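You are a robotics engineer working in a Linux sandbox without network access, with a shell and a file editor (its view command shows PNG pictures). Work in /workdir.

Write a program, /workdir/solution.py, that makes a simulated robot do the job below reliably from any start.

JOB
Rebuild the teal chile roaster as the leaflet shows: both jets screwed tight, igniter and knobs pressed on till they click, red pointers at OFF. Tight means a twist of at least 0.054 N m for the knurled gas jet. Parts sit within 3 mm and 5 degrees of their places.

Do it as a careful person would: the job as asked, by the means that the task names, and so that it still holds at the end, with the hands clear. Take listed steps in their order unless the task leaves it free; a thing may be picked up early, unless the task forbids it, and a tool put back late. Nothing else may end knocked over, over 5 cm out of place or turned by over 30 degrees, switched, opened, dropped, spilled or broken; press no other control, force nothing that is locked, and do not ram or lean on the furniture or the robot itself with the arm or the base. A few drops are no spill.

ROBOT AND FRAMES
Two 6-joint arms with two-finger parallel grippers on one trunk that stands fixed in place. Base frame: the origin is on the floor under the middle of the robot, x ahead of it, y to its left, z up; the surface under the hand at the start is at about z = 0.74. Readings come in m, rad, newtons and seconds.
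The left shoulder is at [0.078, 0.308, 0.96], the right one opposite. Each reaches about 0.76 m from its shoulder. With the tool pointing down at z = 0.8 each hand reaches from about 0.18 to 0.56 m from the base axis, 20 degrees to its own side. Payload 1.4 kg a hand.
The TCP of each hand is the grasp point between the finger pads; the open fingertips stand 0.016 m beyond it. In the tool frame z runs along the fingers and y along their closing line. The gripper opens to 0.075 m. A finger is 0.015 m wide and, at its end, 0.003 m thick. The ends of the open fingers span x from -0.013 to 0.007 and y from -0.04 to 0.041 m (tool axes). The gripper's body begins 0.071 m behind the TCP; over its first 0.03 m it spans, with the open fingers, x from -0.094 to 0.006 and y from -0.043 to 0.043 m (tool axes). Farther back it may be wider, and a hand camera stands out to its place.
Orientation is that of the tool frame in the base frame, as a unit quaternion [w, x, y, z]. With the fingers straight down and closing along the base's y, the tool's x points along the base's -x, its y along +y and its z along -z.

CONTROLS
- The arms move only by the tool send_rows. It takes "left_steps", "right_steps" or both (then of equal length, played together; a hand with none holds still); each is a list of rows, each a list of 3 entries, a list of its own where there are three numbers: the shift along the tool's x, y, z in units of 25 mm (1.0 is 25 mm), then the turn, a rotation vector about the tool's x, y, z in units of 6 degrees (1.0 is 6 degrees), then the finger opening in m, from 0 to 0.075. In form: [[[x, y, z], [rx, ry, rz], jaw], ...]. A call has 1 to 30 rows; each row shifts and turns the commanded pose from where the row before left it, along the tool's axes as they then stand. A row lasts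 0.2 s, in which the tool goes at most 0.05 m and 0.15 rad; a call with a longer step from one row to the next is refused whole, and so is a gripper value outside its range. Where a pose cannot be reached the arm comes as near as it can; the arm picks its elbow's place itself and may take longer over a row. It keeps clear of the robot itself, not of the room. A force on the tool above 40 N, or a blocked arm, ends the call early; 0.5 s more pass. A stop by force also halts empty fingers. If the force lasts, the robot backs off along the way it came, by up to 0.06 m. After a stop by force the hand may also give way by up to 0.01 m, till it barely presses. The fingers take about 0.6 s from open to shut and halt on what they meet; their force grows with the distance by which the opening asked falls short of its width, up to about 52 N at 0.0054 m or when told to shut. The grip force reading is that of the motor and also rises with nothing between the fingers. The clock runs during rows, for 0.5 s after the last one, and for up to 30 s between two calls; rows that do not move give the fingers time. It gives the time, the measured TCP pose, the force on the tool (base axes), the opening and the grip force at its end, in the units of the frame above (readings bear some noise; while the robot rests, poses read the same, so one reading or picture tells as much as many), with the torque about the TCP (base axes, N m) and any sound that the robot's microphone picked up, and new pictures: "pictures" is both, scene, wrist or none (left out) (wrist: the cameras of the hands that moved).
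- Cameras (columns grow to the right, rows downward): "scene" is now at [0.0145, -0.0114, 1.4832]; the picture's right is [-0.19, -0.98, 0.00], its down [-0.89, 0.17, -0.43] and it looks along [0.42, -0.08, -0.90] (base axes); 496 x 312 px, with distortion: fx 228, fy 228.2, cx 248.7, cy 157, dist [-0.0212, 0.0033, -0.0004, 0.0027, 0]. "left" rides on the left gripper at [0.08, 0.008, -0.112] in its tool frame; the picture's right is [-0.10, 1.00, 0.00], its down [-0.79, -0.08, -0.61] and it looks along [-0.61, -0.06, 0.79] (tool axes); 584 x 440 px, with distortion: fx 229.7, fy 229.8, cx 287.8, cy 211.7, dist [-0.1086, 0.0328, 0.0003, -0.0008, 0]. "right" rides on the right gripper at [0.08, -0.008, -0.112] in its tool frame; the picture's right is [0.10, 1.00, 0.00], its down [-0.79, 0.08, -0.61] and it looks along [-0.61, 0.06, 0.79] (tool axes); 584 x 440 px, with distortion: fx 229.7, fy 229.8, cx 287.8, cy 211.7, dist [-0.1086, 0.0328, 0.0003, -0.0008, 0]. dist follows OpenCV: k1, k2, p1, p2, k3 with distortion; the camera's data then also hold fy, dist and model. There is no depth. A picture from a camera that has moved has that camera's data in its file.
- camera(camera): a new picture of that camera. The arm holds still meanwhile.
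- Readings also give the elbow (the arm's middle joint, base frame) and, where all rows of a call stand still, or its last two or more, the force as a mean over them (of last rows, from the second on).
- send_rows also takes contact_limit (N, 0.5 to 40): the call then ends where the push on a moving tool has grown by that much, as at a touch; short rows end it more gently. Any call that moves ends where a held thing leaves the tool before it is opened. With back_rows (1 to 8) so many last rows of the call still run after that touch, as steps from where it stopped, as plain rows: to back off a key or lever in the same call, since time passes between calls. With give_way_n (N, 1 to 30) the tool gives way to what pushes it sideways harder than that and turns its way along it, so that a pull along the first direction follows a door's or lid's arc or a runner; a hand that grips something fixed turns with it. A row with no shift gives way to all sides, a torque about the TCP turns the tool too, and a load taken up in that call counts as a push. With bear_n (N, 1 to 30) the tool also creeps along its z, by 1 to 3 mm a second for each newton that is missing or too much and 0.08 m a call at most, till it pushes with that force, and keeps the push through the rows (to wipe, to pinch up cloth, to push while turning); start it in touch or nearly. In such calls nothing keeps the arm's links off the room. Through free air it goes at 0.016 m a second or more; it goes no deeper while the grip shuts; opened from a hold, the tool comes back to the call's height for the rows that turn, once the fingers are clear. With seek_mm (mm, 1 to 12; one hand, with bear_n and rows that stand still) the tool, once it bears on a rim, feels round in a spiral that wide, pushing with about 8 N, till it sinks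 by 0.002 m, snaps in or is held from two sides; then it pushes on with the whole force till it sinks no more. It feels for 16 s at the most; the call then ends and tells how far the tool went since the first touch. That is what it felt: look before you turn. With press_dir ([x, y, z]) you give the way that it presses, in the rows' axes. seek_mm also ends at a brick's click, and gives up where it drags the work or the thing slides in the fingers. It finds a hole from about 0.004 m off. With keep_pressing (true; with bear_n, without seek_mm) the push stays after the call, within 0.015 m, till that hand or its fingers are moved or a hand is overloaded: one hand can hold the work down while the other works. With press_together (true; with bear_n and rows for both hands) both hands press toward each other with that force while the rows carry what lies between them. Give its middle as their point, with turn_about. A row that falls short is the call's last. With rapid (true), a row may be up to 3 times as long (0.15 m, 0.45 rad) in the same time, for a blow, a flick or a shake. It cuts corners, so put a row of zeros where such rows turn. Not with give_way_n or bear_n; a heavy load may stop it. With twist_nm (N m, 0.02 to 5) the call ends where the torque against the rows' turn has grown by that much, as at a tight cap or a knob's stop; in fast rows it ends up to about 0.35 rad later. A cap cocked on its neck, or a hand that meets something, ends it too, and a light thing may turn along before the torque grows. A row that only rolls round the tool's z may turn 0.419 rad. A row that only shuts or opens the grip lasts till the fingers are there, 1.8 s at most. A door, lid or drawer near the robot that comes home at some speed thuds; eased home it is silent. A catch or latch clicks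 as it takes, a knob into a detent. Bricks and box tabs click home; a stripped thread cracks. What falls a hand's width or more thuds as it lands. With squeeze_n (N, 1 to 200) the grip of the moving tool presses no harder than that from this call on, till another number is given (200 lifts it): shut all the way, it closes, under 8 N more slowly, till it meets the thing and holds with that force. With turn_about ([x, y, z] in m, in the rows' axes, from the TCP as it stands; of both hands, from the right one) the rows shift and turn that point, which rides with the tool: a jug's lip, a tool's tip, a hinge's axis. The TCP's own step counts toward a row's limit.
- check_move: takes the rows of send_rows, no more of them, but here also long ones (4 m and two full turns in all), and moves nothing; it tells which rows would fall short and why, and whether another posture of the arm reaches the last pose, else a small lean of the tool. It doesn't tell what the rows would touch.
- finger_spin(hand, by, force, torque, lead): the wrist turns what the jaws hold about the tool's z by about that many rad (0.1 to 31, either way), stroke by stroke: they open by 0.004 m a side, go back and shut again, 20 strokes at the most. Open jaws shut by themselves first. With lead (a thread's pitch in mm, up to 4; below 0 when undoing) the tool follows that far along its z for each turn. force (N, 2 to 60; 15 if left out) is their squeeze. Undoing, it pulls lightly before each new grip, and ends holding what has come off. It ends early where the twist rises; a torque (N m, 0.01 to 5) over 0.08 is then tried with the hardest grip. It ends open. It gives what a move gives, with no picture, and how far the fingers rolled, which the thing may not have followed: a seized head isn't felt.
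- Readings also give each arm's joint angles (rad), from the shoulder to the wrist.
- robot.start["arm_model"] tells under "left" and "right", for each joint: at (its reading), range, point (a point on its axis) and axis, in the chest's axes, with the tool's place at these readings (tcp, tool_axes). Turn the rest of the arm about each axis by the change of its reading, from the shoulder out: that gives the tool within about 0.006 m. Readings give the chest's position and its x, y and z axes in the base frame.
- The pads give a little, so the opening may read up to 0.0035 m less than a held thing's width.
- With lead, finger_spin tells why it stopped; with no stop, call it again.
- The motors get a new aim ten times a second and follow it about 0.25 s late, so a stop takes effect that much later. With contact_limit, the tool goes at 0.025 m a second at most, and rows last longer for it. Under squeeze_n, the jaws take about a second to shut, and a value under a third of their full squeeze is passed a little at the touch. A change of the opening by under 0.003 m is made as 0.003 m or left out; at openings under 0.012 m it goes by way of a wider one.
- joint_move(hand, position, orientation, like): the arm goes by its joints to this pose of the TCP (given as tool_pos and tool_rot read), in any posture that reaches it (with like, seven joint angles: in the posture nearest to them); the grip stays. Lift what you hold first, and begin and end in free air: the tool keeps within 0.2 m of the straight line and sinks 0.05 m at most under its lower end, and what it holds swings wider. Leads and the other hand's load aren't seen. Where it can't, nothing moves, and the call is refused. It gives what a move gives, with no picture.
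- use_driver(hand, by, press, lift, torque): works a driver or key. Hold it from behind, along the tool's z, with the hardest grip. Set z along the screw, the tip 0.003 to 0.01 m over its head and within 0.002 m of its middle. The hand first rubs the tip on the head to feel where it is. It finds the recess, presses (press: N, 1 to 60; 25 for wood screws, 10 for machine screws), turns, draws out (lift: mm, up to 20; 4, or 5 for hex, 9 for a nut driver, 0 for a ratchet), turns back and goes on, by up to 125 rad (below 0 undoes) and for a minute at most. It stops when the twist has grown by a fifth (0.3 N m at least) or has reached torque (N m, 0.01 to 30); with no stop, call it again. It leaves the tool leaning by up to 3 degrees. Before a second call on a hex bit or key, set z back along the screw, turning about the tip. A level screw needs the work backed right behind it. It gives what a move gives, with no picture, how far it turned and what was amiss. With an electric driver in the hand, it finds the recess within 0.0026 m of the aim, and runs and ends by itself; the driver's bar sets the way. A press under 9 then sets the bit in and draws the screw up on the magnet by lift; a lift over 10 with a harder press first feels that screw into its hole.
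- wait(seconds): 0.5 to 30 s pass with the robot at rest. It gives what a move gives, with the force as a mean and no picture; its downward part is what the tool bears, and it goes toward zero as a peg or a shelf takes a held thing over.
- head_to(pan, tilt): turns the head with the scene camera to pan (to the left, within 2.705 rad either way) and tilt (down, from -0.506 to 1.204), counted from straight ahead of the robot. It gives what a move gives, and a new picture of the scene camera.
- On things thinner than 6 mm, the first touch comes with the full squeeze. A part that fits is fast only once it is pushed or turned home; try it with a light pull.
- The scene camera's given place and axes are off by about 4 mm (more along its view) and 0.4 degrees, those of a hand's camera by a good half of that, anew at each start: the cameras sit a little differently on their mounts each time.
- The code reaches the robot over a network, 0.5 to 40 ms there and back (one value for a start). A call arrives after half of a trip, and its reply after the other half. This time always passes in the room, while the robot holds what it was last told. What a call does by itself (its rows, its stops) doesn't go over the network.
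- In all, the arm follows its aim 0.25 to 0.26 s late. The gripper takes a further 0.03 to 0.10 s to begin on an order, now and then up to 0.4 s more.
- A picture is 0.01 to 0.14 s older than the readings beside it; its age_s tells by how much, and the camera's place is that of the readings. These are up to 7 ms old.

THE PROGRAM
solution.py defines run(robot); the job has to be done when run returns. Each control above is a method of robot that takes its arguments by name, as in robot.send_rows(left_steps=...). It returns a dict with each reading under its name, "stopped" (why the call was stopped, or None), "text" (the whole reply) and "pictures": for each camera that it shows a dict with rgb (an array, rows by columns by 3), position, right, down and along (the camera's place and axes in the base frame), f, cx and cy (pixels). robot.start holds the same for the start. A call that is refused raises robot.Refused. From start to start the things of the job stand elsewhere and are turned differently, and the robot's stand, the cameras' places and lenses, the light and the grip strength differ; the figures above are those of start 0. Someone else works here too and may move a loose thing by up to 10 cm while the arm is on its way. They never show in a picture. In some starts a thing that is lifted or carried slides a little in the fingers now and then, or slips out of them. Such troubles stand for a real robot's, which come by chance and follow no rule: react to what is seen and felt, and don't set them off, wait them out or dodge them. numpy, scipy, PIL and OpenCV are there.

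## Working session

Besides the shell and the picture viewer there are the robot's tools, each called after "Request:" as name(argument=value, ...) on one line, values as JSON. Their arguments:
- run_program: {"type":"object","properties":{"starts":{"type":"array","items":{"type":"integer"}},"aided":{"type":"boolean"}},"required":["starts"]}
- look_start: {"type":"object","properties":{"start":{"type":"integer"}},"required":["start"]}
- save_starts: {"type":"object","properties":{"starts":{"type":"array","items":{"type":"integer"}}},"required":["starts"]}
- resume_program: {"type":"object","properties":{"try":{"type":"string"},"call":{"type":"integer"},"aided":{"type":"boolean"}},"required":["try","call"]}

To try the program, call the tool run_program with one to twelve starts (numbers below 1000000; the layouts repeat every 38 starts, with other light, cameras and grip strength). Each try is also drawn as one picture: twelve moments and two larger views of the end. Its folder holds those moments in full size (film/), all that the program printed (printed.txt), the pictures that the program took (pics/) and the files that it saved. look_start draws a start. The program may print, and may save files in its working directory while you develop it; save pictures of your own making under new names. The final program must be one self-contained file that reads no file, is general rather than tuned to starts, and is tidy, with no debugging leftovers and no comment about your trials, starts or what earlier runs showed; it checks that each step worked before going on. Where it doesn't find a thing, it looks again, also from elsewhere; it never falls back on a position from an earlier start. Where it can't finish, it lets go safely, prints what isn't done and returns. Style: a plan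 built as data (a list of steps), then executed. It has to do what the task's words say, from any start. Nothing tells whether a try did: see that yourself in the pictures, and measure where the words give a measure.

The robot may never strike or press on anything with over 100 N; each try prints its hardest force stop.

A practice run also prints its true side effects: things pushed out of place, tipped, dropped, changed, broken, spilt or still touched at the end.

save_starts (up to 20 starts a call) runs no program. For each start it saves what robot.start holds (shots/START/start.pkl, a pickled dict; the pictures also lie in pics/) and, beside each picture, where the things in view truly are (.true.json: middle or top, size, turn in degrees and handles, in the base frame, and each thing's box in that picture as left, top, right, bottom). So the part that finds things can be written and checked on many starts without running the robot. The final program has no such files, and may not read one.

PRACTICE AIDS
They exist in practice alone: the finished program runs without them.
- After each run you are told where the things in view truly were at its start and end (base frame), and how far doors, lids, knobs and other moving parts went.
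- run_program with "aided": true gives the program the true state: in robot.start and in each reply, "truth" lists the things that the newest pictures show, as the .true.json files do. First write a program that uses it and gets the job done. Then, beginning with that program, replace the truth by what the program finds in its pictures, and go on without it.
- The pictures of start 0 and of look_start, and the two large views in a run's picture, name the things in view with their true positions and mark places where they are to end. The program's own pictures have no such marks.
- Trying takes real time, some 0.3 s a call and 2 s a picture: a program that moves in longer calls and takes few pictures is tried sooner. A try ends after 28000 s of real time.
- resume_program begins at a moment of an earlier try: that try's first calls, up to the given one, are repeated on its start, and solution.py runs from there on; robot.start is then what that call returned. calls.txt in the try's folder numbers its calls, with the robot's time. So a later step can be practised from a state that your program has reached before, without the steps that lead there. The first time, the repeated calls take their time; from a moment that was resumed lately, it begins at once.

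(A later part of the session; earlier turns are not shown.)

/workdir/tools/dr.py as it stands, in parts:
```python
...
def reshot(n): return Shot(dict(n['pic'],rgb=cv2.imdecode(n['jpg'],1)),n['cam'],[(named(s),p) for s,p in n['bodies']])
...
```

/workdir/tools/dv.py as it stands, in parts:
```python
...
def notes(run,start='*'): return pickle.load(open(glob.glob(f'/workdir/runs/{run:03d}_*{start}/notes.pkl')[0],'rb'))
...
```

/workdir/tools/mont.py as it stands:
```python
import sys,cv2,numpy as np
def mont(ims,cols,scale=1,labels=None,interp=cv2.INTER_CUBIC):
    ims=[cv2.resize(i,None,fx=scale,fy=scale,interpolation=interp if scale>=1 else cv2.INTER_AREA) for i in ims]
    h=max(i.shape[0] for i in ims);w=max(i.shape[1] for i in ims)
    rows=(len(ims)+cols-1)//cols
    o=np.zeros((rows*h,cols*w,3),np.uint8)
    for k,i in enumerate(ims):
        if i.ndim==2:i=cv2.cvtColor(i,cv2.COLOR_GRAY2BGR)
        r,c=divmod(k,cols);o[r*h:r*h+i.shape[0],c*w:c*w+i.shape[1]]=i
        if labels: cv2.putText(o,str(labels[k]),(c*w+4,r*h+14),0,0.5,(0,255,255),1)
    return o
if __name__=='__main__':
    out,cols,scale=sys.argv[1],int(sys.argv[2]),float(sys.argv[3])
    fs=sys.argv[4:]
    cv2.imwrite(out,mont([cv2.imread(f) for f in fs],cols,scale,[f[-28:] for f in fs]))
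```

```bash
cd /workdir; grep -E "TRIAL|load roas|again|Trace|Error" runs/048_start*/log.txt | sed 's/runs.048_//; s/log.txt//' | cut -c1-230
```

```text
start0/:#33 t70 again roasting screen (331.7 -128.9 739.5 | yaw -80.1 tilt 0.6) s0.46 n400 | err [ 0.6  2.1 -0.4] tilt 0 dyaw -0.1
start0/:#41 t81 load roasting screen (333.3 -128.0 829.2 | yaw -81.5 tilt 1.0) s0.58 n350 (-1.4 0.3 0.1 | 1.0 1.4 1.4) | err [0.7 4.1 1.6] tilt 0 dyaw -0.5
start0/:#49 t88 TRIAL (10.7, 5, 0) w61.4 F52 [0, 0, 0, 0] (-0.1 -0.5 0.1 | -0.1 0.0 0.1)
start0/:#58 t102 again roasting screen (328.9 -129.0 739.1 | yaw -79.1 tilt 0.6) s0.54 n394 | err [-2.2  3.1 -1. ] tilt 0 dyaw 1.9
start0/:#66 t114 load roasting screen (333.1 -128.6 828.2 | yaw -80.2 tilt 0.3) s0.49 n425 (-1.2 -0.7 2.4 | 0.9 -0.9 0.7) | err [ 0.1  2.3 -0.8] tilt 0 dyaw 0.8
start0/:#74 t122 TRIAL (10.7, 5, 35) w61.4 F52 [0, 0, 0, 0] (-0.3 -0.6 0.3 | -0.1 -0.1 0.1)
start0/:#83 t136 again roasting screen (335.8 -129.9 739.4 | yaw -82.7 tilt 1.2) s0.49 n404 | err [-0.6  2.2  0.1] tilt 0 dyaw -1.7
start0/:#91 t148 load roasting screen (337.1 -128.8 830.8 | yaw -83.6 tilt 1.9) s0.46 n419 (-1.7 0.7 -1.1 | -0.4 1.4 1.2) | err [0.7 3.9 1.6] tilt 0 dyaw -2.6
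start0/:#99 t156 TRIAL (12.7, 5, 35) w61.4 F52 [0, 0, 1, 2] (-0.2 0.7 -0.7 | -0.1 -0.0 0.1)
start0/:#108 t170 again roasting screen (341.4 -126.2 736.5 | yaw -81.4 tilt 3.4) s0.55 n370 | err [ 0.7  3.9 -2.8] tilt 0 dyaw -0.4
start0/:#117 t184 load roasting screen (351.1 -120.2 838.6 | yaw -81.4 tilt 5.8) s0.18 n413 (-0.5 -0.3 0.6 | 0.4 -0.5 -0.3) | err [10.6 11.4 98.3] tilt 0 dyaw -0.4
start0/:#125 t192 TRIAL (14.2, 5, 35) w0.0 F38 [0, 0, 0, 0] (0.2 -0.5 0.2 | -0.1 0.0 -0.0)
start0/:#134 t206 again roasting screen (334.9 -128.6 738.7 | yaw -81.5 tilt 0.4) s0.54 n403 | err [-1.9  1.4 -1.1] tilt 0 dyaw 0.5
start0/:#144 t223 load roasting screen (321.9 -129.9 835.8 | yaw -82.1 tilt 31.9) s0.58 n468 (4.2 0.7 -12.2 | -0.1 31.4 0.7) | err [-1.8  3.1  3.9] tilt 0 dyaw 0.9
start0/:#152 t231 TRIAL (8.7, 5, 35) w61.4 F52 [0, 0, 0, 0] (-0.4 0.3 0.2 | 0.1 -0.0 -0.2)
start0/:#161 t244 again roasting screen (342.2 -126.9 736.0 | yaw -82.9 tilt 3.3) s0.52 n373 | err [ 1.6  4.1 -3.5] tilt 0 dyaw 0.1
start0/:#171 t261 load roasting screen (342.0 -126.8 828.4 | yaw -83.2 tilt 2.9) s0.50 n421 (-0.0 0.3 -1.2 | -0.2 0.5 0.4) | err [ 4.3  2.9 -2.6] tilt 1 dyaw -0.2
start0/:#179 t269 TRIAL (10.7, 10, 35) w61.4 F52 [1, 1, 1, 1] (0.6 1.8 0.1 | -0.0 -0.1 -0.1)
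start0/:#188 t283 again roasting screen (338.7 -126.9 742.5 | yaw -83.5 tilt 1.9) s0.50 n404 | err [-0.7  2.2  3.4] tilt 0 dyaw -1.5
start0/:#198 t300 load roasting screen (334.7 -119.7 843.8 | yaw -82.6 tilt 1.1) s0.11 n475 (1.8 0.1 -1.2 | -0.5 1.8 -0.6) | err [ -3.6   8.8 103.1] tilt 0 dyaw -0.6
start0/:#206 t307 TRIAL (1.5, 20, 0) w0.0 F40 [0, 0, 0, 0] (0.5 -0.0 -0.0 | 0.0 -0.4 -0.0)
start0/:#215 t320 again roasting screen (335.5 -99.2 738.7 | yaw -82.2 tilt 2.4) s0.62 n347 | err [ 0.   3.8 -1.1] tilt 0 dyaw -0.2
start0/:#223 t332 load roasting screen (338.4 -91.9 836.5 | yaw -82.8 tilt 1.7) s0.08 n526 (-3.1 -0.9 2.0 | 0.7 -3.5 0.5) | err [-2.5 25.5 95.8] tilt 0 dyaw 2.2
start0/:#231 t340 TRIAL (1.5, 22, 0) w0.0 F40 [0, 0, 0, 0] (-0.2 0.4 0.9 | -0.2 -0.0 0.1)
start0/:#240 t352 again roasting screen (341.2 -91.9 739.0 | yaw -88.2 tilt 2.5) s0.66 n339 | err [ 0.1  3.8 -0.7] tilt 0 dyaw -0.2
start0/:#249 t366 load roasting screen (342.7 -90.1 833.3 | yaw -88.8 tilt 0.6) s0.60 n376 (-0.7 0.6 -1.7 | 0.3 -2.1 0.5) | err [-0.5  3.6  1.6] tilt 0 dyaw -0.8
start0/:#257 t373 TRIAL (1.5, 18, 0) w61.4 F52 [0, 0, 0, 2] (-0.1 0.6 -0.4 | -0.0 0.0 0.0)
start0/:#258 t376 TRIAL the right arm stopped: stopped in row 9 (right hand): the held thing left the tool; the commanded pose is now the measured one
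start0/:#265 t386 again roasting screen (336.7 -83.0 738.7 | yaw -87.0 tilt 0.4) s0.54 n413 | err [-1.3  2.6 -1.1] tilt 0 dyaw -0.0
start0/:#275 t402 load roasting screen (325.6 -82.7 835.3 | yaw -87.1 tilt 32.8) s0.64 n480 (8.5 0.7 -11.7 | -0.6 32.7 0.3) | err [-3.   4.1  1. ] tilt 0 dyaw 0.9
start0/:#283 t410 TRIAL (1.5, 20, 35) w61.4 F52 [0, 0, 0, 0] (1.6 0.7 0.1 | 0.2 -0.1 0.1)
start0/:#289 t419 TRIAL (1.5, 22, 35) unreachable [ 0.3 -1.5  2.5 -0.1 -0.1  0.3]
start0/:#293 t424 again roasting screen (334.7 -82.3 738.6 | yaw -86.7 tilt 0.4) s0.55 n401 | err [-1.2  2.3 -1.2] tilt 0 dyaw 1.3
start0/:#301 t436 load roasting screen (322.5 -81.7 835.6 | yaw -86.9 tilt 34.9) s0.77 n477 (8.1 0.7 -12.4 | -0.7 34.8 0.4) | err [-2.4  4.2  1.8] tilt 0 dyaw 1.1
start0/:#308 t444 TRIAL the right arm stopped: stopped in row 4 (right hand): the held thing left the tool; the commanded pose is now the measured one
start0/:#312 t448 TRIAL (-10.4, 14.3, 35) unreachable [ 0.3 -1.4  2.5 -0.2 -0.1  0.3]
start0/:#313 t450 TRIAL (-12, 15.7, 35) unreachable [ 0.3 -1.4  2.6 -0.2 -0.1  0.3]
start12/:#34 t74 again roasting screen (332.4 -320.6 750.1 | yaw -91.2 tilt 2.5) s0.47 n373 | err [ 2.3 -3.4 -1.6] tilt 7 dyaw -1.2
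start12/:#34 t74 TRIAL the roasting screen is not where it was
start12/:#40 t83 again roasting screen (324.7 -318.5 746.9 | yaw -95.2 tilt 1.8) s0.31 n294 | err [-7.1 -1.5 -5.3] tilt 7 dyaw -5.2
start12/:#40 t83 TRIAL the roasting screen is not where it was
start12/:#46 t91 again roasting screen (326.9 -312.3 740.3 | yaw -91.1 tilt 1.3) s0.33 n295 | err [ -2.3   4.3 -12.5] tilt 7 dyaw -1.1
start12/:#46 t91 TRIAL the roasting screen is not where it was
start12/:#52 t99 again roasting screen (330.8 -309.4 738.3 | yaw -89.7 tilt 0.6) s0.38 n277 | err [  1.9   6.9 -15. ] tilt 7 dyaw 0.3
start12/:#52 t99 TRIAL the roasting screen is not where it was
start12/:#58 t107 again roasting screen (324.0 -318.4 745.2 | yaw -94.7 tilt 2.4) s0.30 n298 | err [-7.7 -1.  -6.4] tilt 7 dyaw -4.7
start12/:#58 t107 TRIAL the roasting screen is not where it was
start12/:#64 t115 again roasting screen (327.5 -312.8 741.9 | yaw -91.5 tilt 0.5) s0.34 n295 | err [ -2.4   3.7 -11.2] tilt 7 dyaw -1.5
start12/:#64 t115 TRIAL the roasting screen is not where it was
start12/:#70 t124 again roasting screen (333.1 -319.8 748.5 | yaw -91.4 tilt 2.6) s0.47 n393 | err [ 3.  -2.4 -2.9] tilt 7 dyaw -1.4
start12/:#70 t124 TRIAL the roasting screen is not where it was
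start12/:#76 t132 again roasting screen (333.5 -319.7 746.5 | yaw -90.9 tilt 2.1) s0.46 n394 | err [ 4.1 -2.5 -5.2] tilt 7 dyaw -0.9
start12/:#84 t144 load roasting screen (332.9 -319.0 835.3 | yaw -91.2 tilt 2.0) s0.43 n378 (0.1 -0.1 0.5 | -0.1 0.3 0.2) | err [ 4.3 -1.9 -4.5] tilt 7 dyaw -1.2
start12/:#89 t151 TRIAL the right arm stopped: stopped in row 3 (right hand): the held thing left the tool; the commanded pose is now the measured one
start12/:#96 t160 again roasting screen (336.7 -329.0 752.2 | yaw -91.8 tilt 7.7) s0.52 n420 | err [ 0.6 -2.9  1.9] tilt 7 dyaw -2.8
start12/:#96 t160 TRIAL the roasting screen is not where it was
start12/:#99 t164 TRIAL (1.5, 20, 35) unreachable [-0.7 -1.4  2.3  0.1  0.3 -0.6]
start12/:#100 t165 TRIAL (1.5, 22, 35) unreachable [-0.7 -1.4  2.3  0.1  0.3 -0.6]
start12/:#101 t166 TRIAL (8, 19, 35) unreachable [-0.7 -1.4  2.3  0.1  0.3 -0.6]
start12/:#102 t167 TRIAL (-10.4, 14.3, 35) unreachable [-0.7 -1.3  2.3  0.   0.3 -0.6]
start12/:#103 t168 TRIAL (-12, 15.7, 35) unreachable [-0.7 -1.3  2.3  0.   0.3 -0.6]
start27/:#34 t73 again roasting screen (299.8 -137.0 739.5 | yaw -80.5 tilt 0.1) s0.46 n449 | err [-3.4 -1.1 -0.6] tilt 0 dyaw -0.5
start27/:#45 t92 load roasting screen (295.7 -134.3 831.6 | yaw -81.4 tilt 1.8) s0.51 n355 (1.5 0.2 -0.8 | 0.6 1.6 1.1) | err [-2.5  0.6  1.5] tilt 1 dyaw -1.4
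start27/:#53 t100 TRIAL (10.7, 5, 0) w61.3 F58 [1, 1, 1, 1] (1.1 0.5 0.3 | -0.1 -0.2 -0.1)
start27/:#59 t109 TRIAL (10.7, 5, 35) unreachable [ 0.1 -1.4  2.5 -0.   0.   0. ]
start27/:#60 t110 TRIAL (12.7, 5, 35) unreachable [ 0.1 -1.4  2.5 -0.   0.   0. ]
start27/:#61 t111 TRIAL (14.2, 5, 35) unreachable [ 0.1 -1.4  2.5 -0.   0.   0. ]
start27/:#62 t112 TRIAL (8.7, 5, 35) unreachable [ 0.1 -1.4  2.5 -0.1  0.   0. ]
start27/:#63 t114 TRIAL (10.7, 10, 35) unreachable [ 0.1 -1.4  2.5 -0.   0.   0. ]
start27/:#67 t118 again roasting screen (298.1 -137.6 740.0 | yaw -81.2 tilt 1.3) s0.42 n425 | err [-2.8 -0.6  0.2] tilt 0 dyaw -0.2
start27/:#77 t135 load roasting screen (295.6 -136.0 829.0 | yaw -81.2 tilt 0.8) s0.52 n383 (1.9 0.3 0.9 | 0.6 1.5 0.1) | err [-3.9  0.2  0.4] tilt 0 dyaw -1.2
start27/:#82 t142 TRIAL the right arm stopped: stopped in row 3 (right hand): the held thing left the tool; the commanded pose is now the measured one
start27/:#89 t150 again roasting screen (296.0 -130.6 740.7 | yaw -81.7 tilt 0.8) s0.44 n429 | err [-2.8 -0.5  1.1] tilt 0 dyaw -1.7
start27/:#98 t164 load roasting screen (296.2 -125.3 838.0 | yaw -82.2 tilt 0.6) s0.06 n515 (-2.7 -0.7 1.7 | 0.7 -0.1 0.5) | err [-2.9  4.4 97.6] tilt 0 dyaw -2.2
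start27/:#106 t172 TRIAL (1.5, 22, 0) w0.0 F44 [0, 0, 0, 0] (0.0 -0.4 1.0 | 0.2 -0.1 0.1)
start27/:#115 t186 again roasting screen (292.4 -109.7 744.8 | yaw -81.8 tilt 1.6) s0.54 n347 | err [-3.1 -1.8  4.7] tilt 0 dyaw -1.8
start27/:#124 t199 load roasting screen (290.5 -103.0 843.2 | yaw -81.7 tilt 3.1) s0.04 n477 (0.2 0.2 -0.5 | -0.1 0.5 -0.0) | err [ -4.7  13.3 101.7] tilt 0 dyaw -3.7
start27/:#132 t208 TRIAL (1.5, 18, 0) w0.0 F45 [0, 0, 0, 0] (-0.2 0.5 -0.0 | -0.0 -0.1 0.2)
start27/:#138 t217 TRIAL (1.5, 20, 35) unreachable [ 0.3 -1.5  2.5 -0.  -0.1  0.1]
start27/:#139 t218 TRIAL (1.5, 22, 35) unreachable [ 0.3 -1.5  2.5 -0.  -0.1  0.1]
start27/:#140 t219 TRIAL (8, 19, 35) unreachable [ 0.3 -1.5  2.5  0.  -0.1  0.1]
start27/:#141 t220 TRIAL (-10.4, 14.3, 35) unreachable [ 0.3 -1.4  2.6 -0.1 -0.1  0.1]
start27/:#142 t221 TRIAL (-12, 15.7, 35) unreachable [ 0.3 -1.4  2.6 -0.1 -0.1  0.1]
```

```bash
cd /workdir; cat > /tmp/a.py <<'EOF'
import sys; sys.path.insert(0,'/workdir/tools')
from dr import *
N=notes(48,'start0'); ims=[];lab=[]
for n in N:
    if (n['tag']=='closed' or n['tag'].startswith('load')) and (60<n['n']<70 or 138<n['n']<146 or 295<n['n']<302):
        s=reshot(n); ims.append(np.ascontiguousarray(s.rgb[...,::-1])); lab.append(f"#{n['n']} {n['tag']}")
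cv2.imwrite('/workdir/v/a.png',mont(ims,2,1,lab))
EOF
python /tmp/a.py
```

```text
(no output)
```

View /workdir/v/a.png

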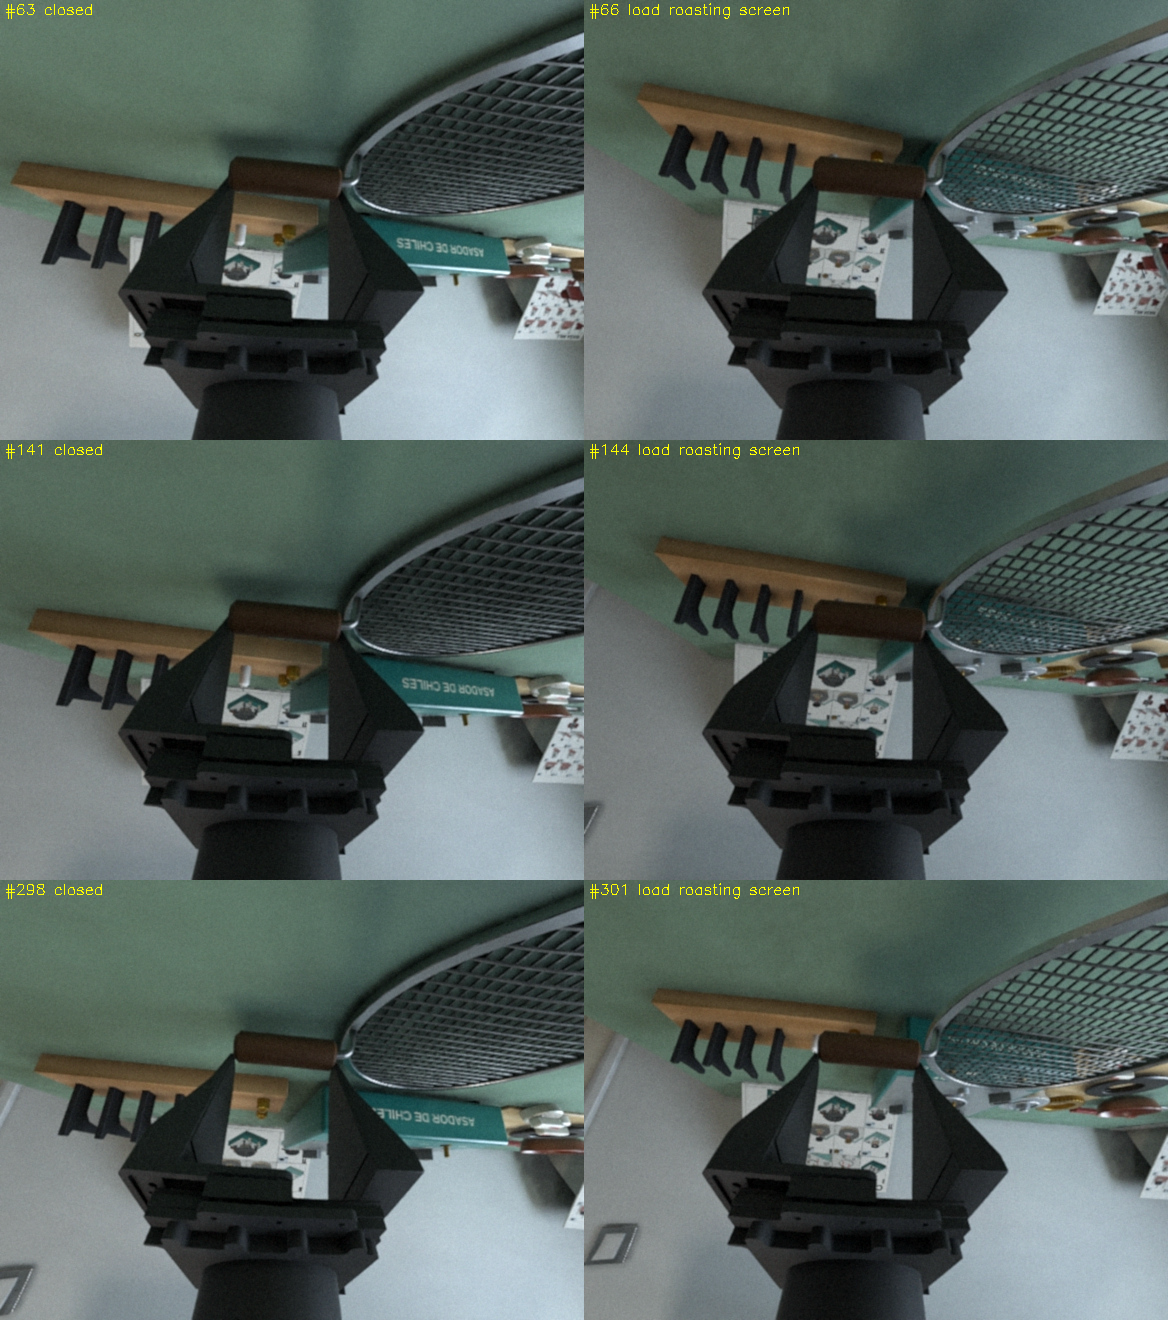

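```bash
cd /workdir; cat tools/dv.py | head -80; cat tools/t_insp.py; grep -E "inspect roas|load roas" runs/046_start*/log.txt | sed 's/runs.046_//; s/log.txt//' | cut -c1-250 | head -60
```

```text
"""dev helpers around core"""
import sys; sys.path.insert(0,'/workdir/tools')
from core import *
import core, pickle, glob, time, os
from mont import mont
np.set_printoptions(precision=1,suppress=True,linewidth=170)
def save(f,im): cv2.imwrite('/workdir/v/'+f,im[...,::-1])
def load(run,start='*'): return pickle.load(open(glob.glob(f'/workdir/runs/{run:03d}_*{start}/log.pkl')[0],'rb'))
def fmt(T): return '(%.1f %.1f %.1f | yaw %.1f tilt %.1f)'%(*T[:3,3],yaw_of(T),tilt_of(T))
def fmtw(d): return '(%.1f %.1f %.1f | %.1f %.1f %.1f)'%(*d[:3],*np.degrees(d[3:]))
def true_roaster(truth):
    t=[t for t in truth if t['name']=='chile roaster'][0]
    return at(t['centre'][0]*1000,t['centre'][1]*1000,800,t['yaw']+90)@at(21.7,0,0)
def dots(im,px,col,scale,r=6):
    for q in px:
        if np.isfinite(q).all() and abs(q).max()<2000: cv2.circle(im,tuple((((q+.5)*scale-.5)*8).round().astype(int)),r,col,-1,cv2.LINE_AA,3)
def big(shot,scale=2,gamma=0.75): return cv2.resize((255*(shot.rgb/255.)**gamma).astype(np.uint8),None,fx=scale,fy=scale,interpolation=cv2.INTER_CUBIC)
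def draw(shot,model,pose,scale=2,im=None):
    im=big(shot,scale) if im is None else im
    P,px,n,off,w=model.measure(shot,pose,2); ok=(w>0.2)&(abs(off)<1)
    dots(im,px[ok],(0,255,0),scale); dots(im,px[~ok],(255,0,0),scale); return im
def wire(shot,shape,pose,scale=2,im=None,col=(255,0,255),step=2,hide=True):
    im=big(shot,scale) if im is None else im
    P=carry(pose,np.vstack([s.edges(carry(inv(pose),shot.eye),step) for s in shape])[:,:3])
    if hide:
        r=P-shot.eye; P=P[cast([(shape,pose)],shot.eye,r/norm(r)[:,None])[0]>norm(r)-0.5]
    dots(im,shot.project(P),col,scale,5); return im
def crop(im,shot,p,half,scale):
    c=((shot.project(p)+.5)*scale).astype(int); h=int(half*scale)
    im=cv2.copyMakeBorder(im,4*h,4*h,4*h,4*h,cv2.BORDER_CONSTANT); c=np.clip(c,-2*h,[im.shape[1]-6*h,im.shape[0]-6*h])+4*h
    return im[c[1]-h:c[1]+h,c[0]-h:c[0]+h]
class Fake:
    def __init__(s,start): s.start=start

class Rec:
    """records calls, keeps truth, numbers calls"""
    def __init__(s,robot): s._r=robot; s.start=robot.start; s.log=[('start',{},robot.start)]; s.n=0; s.truth=list(robot.start.get('truth') or []); s.t=0; s.notes=[]
    def __getstate__(s): return dict(start=s.start,n=s.n,truth=s.truth,t=s.t)
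    def __setstate__(s,d): s.__dict__.update(d); s.log=[]; s.notes=[]
    def __getattr__(s,name):
        if name.startswith('_'): raise AttributeError(name)
        if name=='Refused': return s._r.Refused
        def f(**k):
            r=getattr(s._r,name)(**k); s.n+=1; s.log.append((name,k,r)); s.t=r.get('time_s',s.t)
            if r.get('truth'): s.truth=r['truth']
            extra=' | '.join(l for l in r['text'].split('\n') if l.strip() and not l.startswith(('left_','right_','chest','time_s','head pan','left joints','right joints')))
            if extra and name not in('camera','head_to') or r.get('stopped'): print(f'   #{s.n} t{s.t:.0f} {name}: {extra[:400]}')
            return r
        return f
REC=[None]
def say(*a): print(f'#{REC[0].n} t{REC[0].t:.0f}',*a,flush=True)
def _note(tag,*a):
    rec=REC[0]
    if len(a)>=3 and isinstance(a[2],Fit):
        shot,model,fit=a[:3]; say(tag,fmt(fit.pose),'score %.2f n %d'%(fit.score,fit.count),*[fmtw(x) if isinstance(x,np.ndarray) and x.shape==(6,) else x for x in a[3:]])
        keep(tag,shot,fit.pose)
    else: say(tag,*[fmt(x) if isinstance(x,np.ndarray) and x.shape==(4,4) else fmtw(x) if isinstance(x,np.ndarray) and x.shape==(6,) else '%.2f'%x if isinstance(x,float) else x for x in a])
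def keep(tag,shot,pose=None,**k):
    rec=REC[0]
    rec.notes.append(dict(tag=tag,n=rec.n,pic=dict(rgb=shot.rgb,f=shot.focal[0],fy=shot.focal[1],cx=shot.centre[0],cy=shot.centre[1],dist=shot.dist),cam=shot.pose.copy(),bodies=list(shot.bodies),pose=pose,truth=rec.truth,**k))
core.note=_note
def reshot(n): return Shot(n['pic'],n['cam'],n['bodies'])
def notes(run,start='*'): return pickle.load(open(glob.glob(f'/workdir/runs/{run:03d}_*{start}/notes.pkl')[0],'rb'))
def begin(robot,state=None):
    if state:
        b=pickle.load(open(glob.glob('/workdir/runs/'+state)[0],'rb')); b.robot._r=robot; REC[0]=b.robot; return b
    REC[0]=Rec(robot); return Bench(REC[0])
def mark(b,tag=''):
    pickle.dump(b,open(f'state{REC[0].n}.pkl','wb')); say('== checkpoint',tag)
def end():
    rec=REC[0]; pickle.dump(rec.notes,open('notes.pkl','wb'))
    pickle.dump([(n,k,{a:b for a,b in r.items() if a!='pictures'}) for n,k,r in rec.log],open('log.pkl','wb'))
def things(name): return [t for t in REC[0].truth if t['name']==name]
def show(arm,tag,T=None):
    r=arm.reply; h=arm.side; J=forward(h,arm.q)[1]; W=np.linalg.solve(J.T,STIFFNESS*(arm.command-arm.bias-arm.q))
    say(tag,h,fmt(arm.pose),'' if T is None else 'err '+fmtw(twist(arm.pose,T)),'F',np.array(r.get(h+'_mean force',r[h+'_wrist_force'])),'Fk',W[:3],'Tz',r[h+'_torque'][2],'w %.1f'%arm.width,'g',r[h+'_grip_force'])
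def plane(shot,T,xr,yr,res=0.2,step=10,gamma=0.6,vertical=False):
    """picture laid on the x-y plane of T (or its x-z plane), x to the right, y/z up, with a grid"""
    xs=np.arange(xr[0],xr[1],res); ys=np.arange(yr[1],yr[0],-res); X,Y=np.meshgrid(xs,ys)
    P=np.stack([X,0*X,Y] if vertical else [X,Y,0*X],-1)
import sys; sys.path.insert(0,'/workdir/tools')
from dims import *
HEIGHT={'gas jet':16,'igniter':32,'burner body':43,'large flame ring':14,'large flame cover':12,'small flame ring':14,'small flame cover':14,'pan support':77,'gas knob':28,'roasting screen':36}
def mid(k): m=middle(k).copy(); m[2]=HEIGHT[k.name]/2; return m
def pairs(name,runs):
    d=gather(name,runs); out=[]
    for a,b in zip(d,d[1:]):
        if a[3].split('#')[0]==b[3].split('#')[0] and 0<int(b[3].split('#')[1])-int(a[3].split('#')[1])<=4: out.append((a,b))
    return out
def trial(pair,rng,reaches,size=1.0):
    k=pair[0][4]; off=np.r_[rng.normal(0,1.2,2),rng.normal(0,1.5),np.radians(rng.normal(0,2,2)),0]*size; doubt=spread(3,3,4,5); sc=[]
    for s,p,yaw,tag,_ in pair:
        T=at(*p,yaw)@frame(-mid(k)); guess=nudge(T,off)
        fit=best_nearby(lambda start: fit_edges(s,k,guess,doubt,reaches,start),guess); sc.append(fit.score)
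        if fit.score>0.4: off=twist(fit.pose,T); doubt=inv(inv(doubt)+fit.information/4)+spread(0.4,0.4,0.4,0.4)
    return [norm(off[:2]),off[2],np.degrees(norm(off[3:5])),min(sc)]
if __name__=='__main__':
  for k in KINDS:
    P=pairs(k.name,eval(sys.argv[1]))[:8]
    if not P: continue
    for sat,reaches in eval(sys.argv[2]):
        core.SAT=sat; rng=np.random.default_rng(0); E=np.array([trial(p,rng,reaches) for p in P for _ in range(max(2,12//len(P)))])
        print('%-18s'%k.name,len(P),sat,reaches,'lat %.1f/%.1f z %.1f+-%.1f/%.1f tilt %.1f/%.1f score %.2f/%.2f'%(E[:,0].mean(),E[:,0].max(),E[:,1].mean(),E[:,1].std(),abs(E[:,1]).max(),E[:,2].mean(),E[:,2].max(),E[:,3].mean(),E[:,3].min()),flush=True)
start0/:#936 t1728 load roasting screen (348.9 -38.7 985.4 | yaw -98.0 tilt 3.0) s0.50 n151 (-1.8 -0.9 -1.1 | -1.0 -0.2 0.6) | err [1.5 2.4 3. ] rel [ 0.1 -1.8  3. ] true [  0.4 -24.5 181. ] tilt 2 dyaw 0.0
start0/:#940 t1742 load roasting screen (349.6 -35.2 982.8 | yaw -98.4 tilt 1.0) s0.74 n463 (-3.5 1.3 2.3 | 1.5 1.3 -0.4) | err [1.6 6.4 1.3] rel [-0.3  2.2  1.3] true [  0.4 -24.5 181. ] tilt 1 dyaw -0.4
start0/:#943 t1746 load roasting screen (352.8 -33.0 904.6 | yaw -99.1 tilt 1.8) s0.58 n148 (1.1 -2.3 0.7 | -0.8 0.4 0.6) | err [3.2 4.4 1.5] rel [1.6 0.3 1.5] true [  1.  -20.4 102. ] tilt 2 dyaw -1.1
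start0/:#947 t1754 load roasting screen (350.5 -31.3 904.1 | yaw -98.2 tilt 2.6) s0.69 n428 (-1.4 2.1 -0.9 | 0.5 -1.2 -0.3) | err [1.3 5.8 0.5] rel [-0.1  1.6  0.5] true [  1.  -20.4 102. ] tilt 2 dyaw -0.2
start0/:#961 t1782 inspect roasting screen (344.9 -50.7 872.9 | yaw -96.7 tilt 1.2) s0.63 n428 | err [-0.9  3.9  2.6] rel [-2.  -0.5  2.6] true [  1.  -37.5  70. ] tilt 0 dyaw 0.3
start0/:#964 t1787 inspect roasting screen (346.6 -52.2 870.7 | yaw -96.6 tilt 0.3) s0.58 n411 | err [0.5 2.4 0.5] rel [-0.5 -1.6  0.5] true [  1.  -37.5  70. ] tilt 0 dyaw 0.4
start0/:#976 t1808 load roasting screen (350.2 -48.7 967.5 | yaw -97.2 tilt 2.6) s0.64 n248 (0.2 -0.7 3.4 | 2.8 1.2 -0.1) | err [1.  1.4 3.9] rel [ 0.3 -2.5  3.9] true [  2.4 -32.3 164. ] tilt 2 dyaw -0.2
start0/:#980 t1818 load roasting screen (349.0 -43.7 963.9 | yaw -97.1 tilt 2.2) s0.79 n473 (-4.8 1.9 3.6 | -0.6 0.5 -0.1) | err [1.1 6.5 1.7] rel [-0.4  2.6  1.7] true [  1.4 -32.4 163. ] tilt 2 dyaw -0.1
start0/:#983 t1822 load roasting screen (349.1 -44.0 882.2 | yaw -97.7 tilt 3.0) s0.54 n246 (1.8 -3.0 0.4 | 0.1 0.7 0.6) | err [2.7 4.5 1.4] rel [1.4 0.7 1.4] true [ -0.8 -30.7  82. ] tilt 3 dyaw -0.7
start0/:#987 t1832 load roasting screen (346.7 -40.9 883.2 | yaw -97.3 tilt 2.9) s0.75 n415 (-3.0 2.6 -0.9 | 0.2 -0.3 -0.4) | err [0.5 7.5 2.1] rel [-0.8  3.6  2.1] true [ -0.8 -30.7  82. ] tilt 3 dyaw -0.3
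start0/:#1001 t1860 inspect roasting screen (347.2 -51.4 871.9 | yaw -97.8 tilt 0.4) s0.60 n429 | err [-0.7  3.6  2.2] rel [-1.5 -0.5  2.2] true [  2.  -37.4  70. ] tilt 0 dyaw -0.8
start0/:#1004 t1864 inspect roasting screen (347.3 -52.4 870.8 | yaw -97.3 tilt 0.3) s0.61 n413 | err [-0.3  2.3  0.7] rel [-1.1 -1.5  0.7] true [  2.  -37.4  70. ] tilt 0 dyaw -0.3
start0/:#1018 t1888 load roasting screen (346.5 -50.1 971.0 | yaw -96.8 tilt 1.3) s0.68 n251 (1.5 1.4 -2.9 | 0.8 -1.0 -0.6) | err [1.1 1.3 4.3] rel [ 0.5 -2.4  4.3] true [ -0.3 -34.7 166. ] tilt 0 dyaw 0.2
start0/:#1022 t1898 load roasting screen (346.3 -45.8 966.9 | yaw -96.9 tilt 0.8) s0.78 n459 (-4.3 0.8 4.1 | -0.7 1.8 0.2) | err [1.1 6.2 1.3] rel [-0.2  2.4  1.3] true [ -0.3 -34.7 166. ] tilt 0 dyaw 0.1
start0/:#1025 t1902 load roasting screen (348.4 -47.4 890.5 | yaw -97.6 tilt 0.7) s0.53 n250 (2.4 -2.1 -1.6 | -0.9 -0.2 0.7) | err [1.9 3.4 2.5] rel [ 1.  -0.3  2.5] true [  0.6 -33.5  88. ] tilt 0 dyaw -0.6
start0/:#1029 t1912 load roasting screen (347.8 -44.5 890.2 | yaw -97.2 tilt 0.5) s0.75 n416 (-2.9 0.7 0.3 | 0.3 -0.2 -0.4) | err [1.5 6.3 2.1] rel [0.6 2.5 2.1] true [  0.6 -33.5  88. ] tilt 0 dyaw -0.2
start0/:#1043 t1939 inspect roasting screen (345.0 -49.0 871.8 | yaw -97.9 tilt 0.6) s0.60 n438 | err [0.2 4.  2.1] rel [-0.5  0.1  2.1] true [ -1.2 -35.8  70. ] tilt 0 dyaw 0.1
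start0/:#1046 t1944 inspect roasting screen (345.3 -49.8 871.2 | yaw -97.5 tilt 0.3) s0.60 n417 | err [0.6 2.9 1. ] rel [ 0.  -0.9  1. ] true [ -1.2 -35.8  70. ] tilt 0 dyaw 0.5
start10/:#1466 t2572 load roasting screen (357.4 -5.3 983.9 | yaw -91.2 tilt 2.3) s0.47 n239 (-1.4 3.3 -1.6 | -0.9 -0.6 -1.4) | err [-0.   4.6  2.7] rel [-1.3  4.8  2.7] true [  7.5 -34.  180. ] tilt 1 dyaw 1.8
start10/:#1470 t2584 load roasting screen (360.0 -6.5 982.2 | yaw -92.4 tilt 0.8) s0.75 n487 (1.1 -2.0 2.4 | 1.3 1.5 0.8) | err [1.5 3.8 1.7] rel [0.3 4.  1.7] true [  7.5 -34.  180. ] tilt 1 dyaw 0.6
start10/:#1473 t2588 load roasting screen (358.7 -8.7 902.8 | yaw -92.6 tilt 1.6) s0.57 n262 (4.4 -0.6 0.8 | 0.7 1.0 0.2) | err [ 1.5 -1.2  0.6] rel [ 0.5 -0.9  0.6] true [  5.4 -31.1 102. ] tilt 2 dyaw 0.4
start10/:#1477 t2597 load roasting screen (357.4 -3.7 902.9 | yaw -92.6 tilt 1.9) s0.75 n472 (-5.1 1.3 -0.3 | 0.0 -0.7 0.2) | err [0.3 3.6 0.3] rel [-0.7  4.   0.3] true [  5.4 -31.1 102. ] tilt 2 dyaw 0.4
start10/:#1490 t2622 inspect roasting screen (351.5 -13.0 870.7 | yaw -91.9 tilt 1.1) s0.56 n470 | err [-0.7  0.8  1.3] rel [-1.5  1.   1.3] true [  1.6 -37.2  70. ] tilt 0 dyaw 0.1
start10/:#1493 t2626 inspect roasting screen (352.0 -14.1 870.9 | yaw -91.4 tilt 0.6) s0.54 n430 | err [-0.1 -0.6  0.8] rel [-0.8 -0.2  0.8] true [  1.6 -37.2  70. ] tilt 0 dyaw 0.6
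start11/:#1017 t1922 load roasting screen (362.9 -7.5 935.2 | yaw -88.0 tilt 12.0) s0.55 n352 (18.6 3.2 31.0 | -5.0 15.5 0.8) | err [-0.  -1.5  1.2] rel [ 0.7 -2.   1.2] true [ 14.2 -25.8 141. ] tilt 11 dyaw 1.0
start11/:#1022 t1930 load roasting screen (346.4 -11.0 966.1 | yaw -91.8 tilt 0.4) s0.59 n359 (0.8 -0.4 -0.2 | -0.0 -0.4 0.7) | err [ 1.4 -3.5  2.2] rel [ 2.2 -3.7  2.2] true [ -5.6 -32.5 164. ] tilt 1 dyaw 0.2
start11/:#1026 t1942 load roasting screen (345.5 -3.0 966.5 | yaw -91.9 tilt 0.3) s0.80 n472 (-7.3 1.2 3.3 | 0.6 -0.1 -0.2) | err [0.3 4.6 2.5] rel [0.8 4.3 2.5] true [ -5.6 -32.5 164. ] tilt 1 dyaw 0.1
start11/:#1029 t1946 load roasting screen (347.8 -11.0 885.0 | yaw -92.0 tilt 0.3) s0.54 n354 (6.4 -1.0 -0.7 | -1.0 0.3 0.4) | err [-0.4 -0.4 -0.8] rel [ 0.3 -0.7 -0.8] true [ -2.5 -35.3  86. ] tilt 1 dyaw 1.0
start11/:#1033 t1956 load roasting screen (347.8 -5.5 887.2 | yaw -92.6 tilt 1.0) s0.71 n460 (-5.8 0.5 0.4 | 1.3 -0.5 0.0) | err [-1.1  5.   1.1] rel [-0.4  4.7  1.1] true [ -2.5 -35.3  86. ] tilt 1 dyaw 0.4
start11/:#1047 t1984 inspect roasting screen (349.9 -14.2 871.6 | yaw -92.6 tilt 0.7) s0.66 n419 | err [-1.5  0.4  1.7] rel [-0.9  0.1  1.7] true [  0.7 -39.2  70. ] tilt 0 dyaw -0.6
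start11/:#1050 t1988 inspect roasting screen (349.9 -15.4 871.3 | yaw -91.7 tilt 0.5) s0.58 n427 | err [-1.1 -1.   1. ] rel [-0.5 -1.1  1. ] true [  0.7 -39.2  70. ] tilt 0 dyaw 0.3
start11/:#1061 t2006 load roasting screen (348.8 -10.3 970.7 | yaw -91.8 tilt 1.5) s0.57 n240 (-0.1 0.1 -3.4 | -0.4 -1.4 0.2) | err [-0.1 -3.2  3.9] rel [ 0.7 -3.2  3.9] true [ -1.6 -32.3 166. ] tilt 0 dyaw 0.2
start11/:#1065 t2018 load roasting screen (348.6 -3.5 968.0 | yaw -91.8 tilt 0.8) s0.76 n466 (-6.7 0.4 2.7 | 0.3 2.0 -0.0) | err [-0.4  4.2  2.4] rel [0.3 4.2 2.4] true [ -1.6 -32.3 166. ] tilt 0 dyaw 0.2
start11/:#1068 t2023 load roasting screen (354.3 -2.8 886.2 | yaw -93.9 tilt 3.4) s0.53 n192 (0.2 -5.1 3.7 | -3.0 1.8 2.2) | err [3.8 5.3 0.4] rel [4.5 5.3 0.4] true [ -0.6 -32.3  87. ] tilt 1 dyaw -1.9
start11/:#1072 t2033 load roasting screen (349.9 -4.3 889.2 | yaw -92.7 tilt 0.6) s0.61 n447 (1.5 4.2 -3.0 | 2.1 -2.1 -1.2) | err [-0.5  3.2  2.1] rel [0.5 3.  2.1] true [ -0.6 -32.3  87. ] tilt 1 dyaw -0.7
start11/:#1084 t2057 inspect roasting screen (347.5 -12.5 872.7 | yaw -92.1 tilt 1.0) s0.64 n425 | err [-0.6 -1.1  2.5] rel [ 0.4 -1.2  2.5] true [ -2.4 -36.3  70. ] tilt 0 dyaw -0.1
start11/:#1087 t2061 inspect roasting screen (347.4 -13.2 872.0 | yaw -91.6 tilt 0.7) s0.57 n429 | err [-0.4 -1.8  1.8] rel [ 0.4 -1.8  1.8] true [ -2.4 -36.3  70. ] tilt 0 dyaw 0.4
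start11/:#1101 t2086 load roasting screen (349.5 -10.9 968.1 | yaw -91.5 tilt 0.4) s0.58 n251 (-0.6 0.9 1.1 | -0.0 0.3 -0.4) | err [-0.3 -3.3  6.3] rel [ 0.8 -3.4  6.3] true [ -0.6 -32.3 162. ] tilt 3 dyaw 0.5
start11/:#1105 t2098 load roasting screen (350.0 -3.5 964.7 | yaw -91.7 tilt 2.2) s0.76 n467 (-7.4 -0.3 3.5 | 2.4 -1.0 0.2) | err [0.3 3.8 2.2] rel [1.2 3.8 2.2] true [ -1.6 -32.3 162. ] tilt 3 dyaw 0.3
start11/:#1108 t2102 load roasting screen (350.4 -8.4 883.4 | yaw -91.8 tilt 1.6) s0.56 n247 (5.6 -1.2 1.1 | -1.3 0.6 0.4) | err [-0.2 -1.1  2. ] rel [ 0.9 -1.2  2. ] true [ -0.6 -32.3  81. ] tilt 3 dyaw 0.2
start11/:#1112 t2111 load roasting screen (349.2 -2.8 882.9 | yaw -91.6 tilt 3.5) s0.70 n460 (-5.6 1.2 0.5 | 1.8 -0.5 -0.2) | err [-1.8  4.4  1.2] rel [-0.7  4.2  1.2] true [ -0.6 -32.3  81. ] tilt 3 dyaw 0.4
start11/:#1126 t2139 inspect roasting screen (348.9 -13.8 872.3 | yaw -92.6 tilt 1.0) s0.62 n419 | err [-1.4 -0.3  2.1] rel [-0.5 -0.5  2.1] true [ -0.4 -38.3  70. ] tilt 0 dyaw -0.6
start11/:#1129 t2143 inspect roasting screen (348.7 -14.6 872.1 | yaw -91.8 tilt 0.7) s0.60 n427 | err [-1.3 -1.2  1.7] rel [-0.5 -1.2  1.7] true [ -0.4 -38.3  70. ] tilt 0 dyaw 0.2
start11/:#1140 t2162 load roasting screen (349.8 -10.7 969.1 | yaw -92.1 tilt 1.3) s0.61 n256 (1.0 -0.2 -1.9 | -0.6 -0.9 0.4) | err [-0.3 -2.6  3.5] rel [ 0.8 -2.6  3.5] true [ -0.5 -33.3 165. ] tilt 1 dyaw 0.9
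start11/:#1144 t2173 load roasting screen (350.0 -4.0 966.7 | yaw -92.2 tilt 1.3) s0.77 n466 (-6.7 0.0 2.5 | 0.5 2.4 0.0) | err [-0.2  4.9  2.5] rel [0.6 4.9 2.5] true [ -0.5 -33.3 165. ] tilt 1 dyaw 0.8
start11/:#1147 t2178 load roasting screen (354.4 -3.6 884.5 | yaw -93.7 tilt 3.3) s0.48 n203 (0.7 -4.1 5.4 | -1.4 2.2 1.6) | err [ 3.6  4.9 -1.6] rel [ 4.4  5.  -1.6] true [ -0.6 -32.3  88. ] tilt 1 dyaw -1.7
start11/:#1151 t2188 load roasting screen (349.3 -3.2 888.5 | yaw -92.0 tilt 1.3) s0.70 n450 (-0.3 5.0 -4.0 | 2.1 -2.0 -1.7) | err [-1.2  4.6  2.1] rel [-0.2  4.5  2.1] true [ -0.6 -32.3  87. ] tilt 1 dyaw 0.0
start11/:#1165 t2216 inspect roasting screen (349.8 -14.9 872.2 | yaw -92.5 tilt 1.0) s0.63 n425 | err [-0.5 -0.5  1.9] rel [ 0.4 -0.5  1.9] true [ -0.3 -39.3  70. ] tilt 0 dyaw -0.5
start11/:#1168 t2221 inspect roasting screen (349.6 -16.1 871.7 | yaw -91.9 tilt 0.9) s0.59 n427 | err [-0.4 -1.8  1.2] rel [ 0.4 -1.8  1.2] true [ -0.3 -39.3  70. ] tilt 0 dyaw 0.1
start11/:#1182 t2246 load roasting screen (348.4 -9.6 970.3 | yaw -91.5 tilt 1.5) s0.59 n248 (1.1 0.2 -3.9 | -0.4 -1.6 0.1) | err [-0.4 -2.5  3.4] rel [ 0.6 -2.6  3.4] true [ -1.6 -32.3 166. ] tilt 0 dyaw 0.5
start11/:#1186 t2258 load roasting screen (348.0 -3.0 967.2 | yaw -91.6 tilt 1.0) s0.79 n467 (-6.6 0.5 3.1 | 0.3 2.4 0.0) | err [0.1 4.8 2.8] rel [0.9 4.8 2.8] true [ -2.6 -32.4 165. ] tilt 1 dyaw 0.4
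start11/:#1189 t2263 load roasting screen (350.9 -9.0 885.8 | yaw -92.5 tilt 1.7) s0.44 n240 (5.2 -1.8 2.4 | -1.2 1.1 0.7) | err [ 1.7 -0.   0.7] rel [2.6 0.  0.7] true [ -1.5 -33.3  86. ] tilt 1 dyaw -0.5
start11/:#1193 t2274 load roasting screen (348.4 -3.8 887.0 | yaw -92.0 tilt 1.3) s0.69 n451 (-5.2 2.6 -1.2 | 1.8 -0.7 -0.5) | err [-1.1  5.   1.5] rel [-0.2  4.9  1.5] true [ -1.5 -33.3  86. ] tilt 1 dyaw 0.0
start11/:#1207 t2301 inspect roasting screen (350.1 -14.6 871.8 | yaw -92.1 tilt 0.8) s0.62 n425 | err [-1.  -0.1  1.6] rel [-0.3 -0.2  1.6] true [  0.7 -39.2  70. ] tilt 0 dyaw -0.1
start11/:#1210 t2305 inspect roasting screen (349.7 -15.5 871.6 | yaw -91.5 tilt 0.6) s0.59 n426 | err [-1.3 -1.2  1.2] rel [-0.5 -1.1  1.2] true [  0.7 -39.2  70. ] tilt 0 dyaw 0.5
start12/:#1114 t2094 load roasting screen (388.9 -93.4 898.9 | yaw -122.8 tilt 42.1) s0.48 n369 (53.8 4.8 89.9 | -1.5 49.9 -1.7) | err [  5.7   4.3 -10.3] rel [  3.4   5.1 -10.3] true [ 32.8 -56.2 128. ] tilt 42 dyaw 6.2
start12/:#1119 t2103 load roasting screen (369.3 -58.1 939.7 | yaw -109.7 tilt 15.8) s0.68 n386 (37.3 -3.2 17.7 | 0.8 19.4 1.2) | err [10.3 12.4 -4.3] rel [ 6.4 13.6 -4.3] true [  8.5 -49.9 153. ] tilt 17 dyaw 0.3
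start12/:#1124 t2111 load roasting screen (354.2 -43.9 976.2 | yaw -100.3 tilt 2.7) s0.56 n477 (-1.8 -3.6 -0.2 | 1.4 -1.5 0.7) | err [ 9.7 14.3  3.5] rel [ 5.4 15.4  3.5] true [ -3.  -47.7 171. ] tilt 1 dyaw -0.3
start12/:#1128 t2123 load roasting screen (347.1 -55.9 972.9 | yaw -100.4 tilt 1.2) s0.71 n452 (5.0 5.7 -12.1 | -1.1 3.2 -1.3) | err [2.4 3.5 2.4] rel [0.  3.5 2.4] true [ -3.  -47.7 171. ] tilt 1 dyaw -0.4
start12/:#1131 t2127 load roasting screen (340.3 -57.2 895.5 | yaw -97.0 tilt 2.8) s0.62 n576 (-6.2 1.9 -2.8 | -1.7 -4.7 2.1) | err [-1.7  2.8  4.9] rel [-4.   2.1  4.9] true [ -2.7 -49.6  89. ] tilt 2 dyaw 3.0
```

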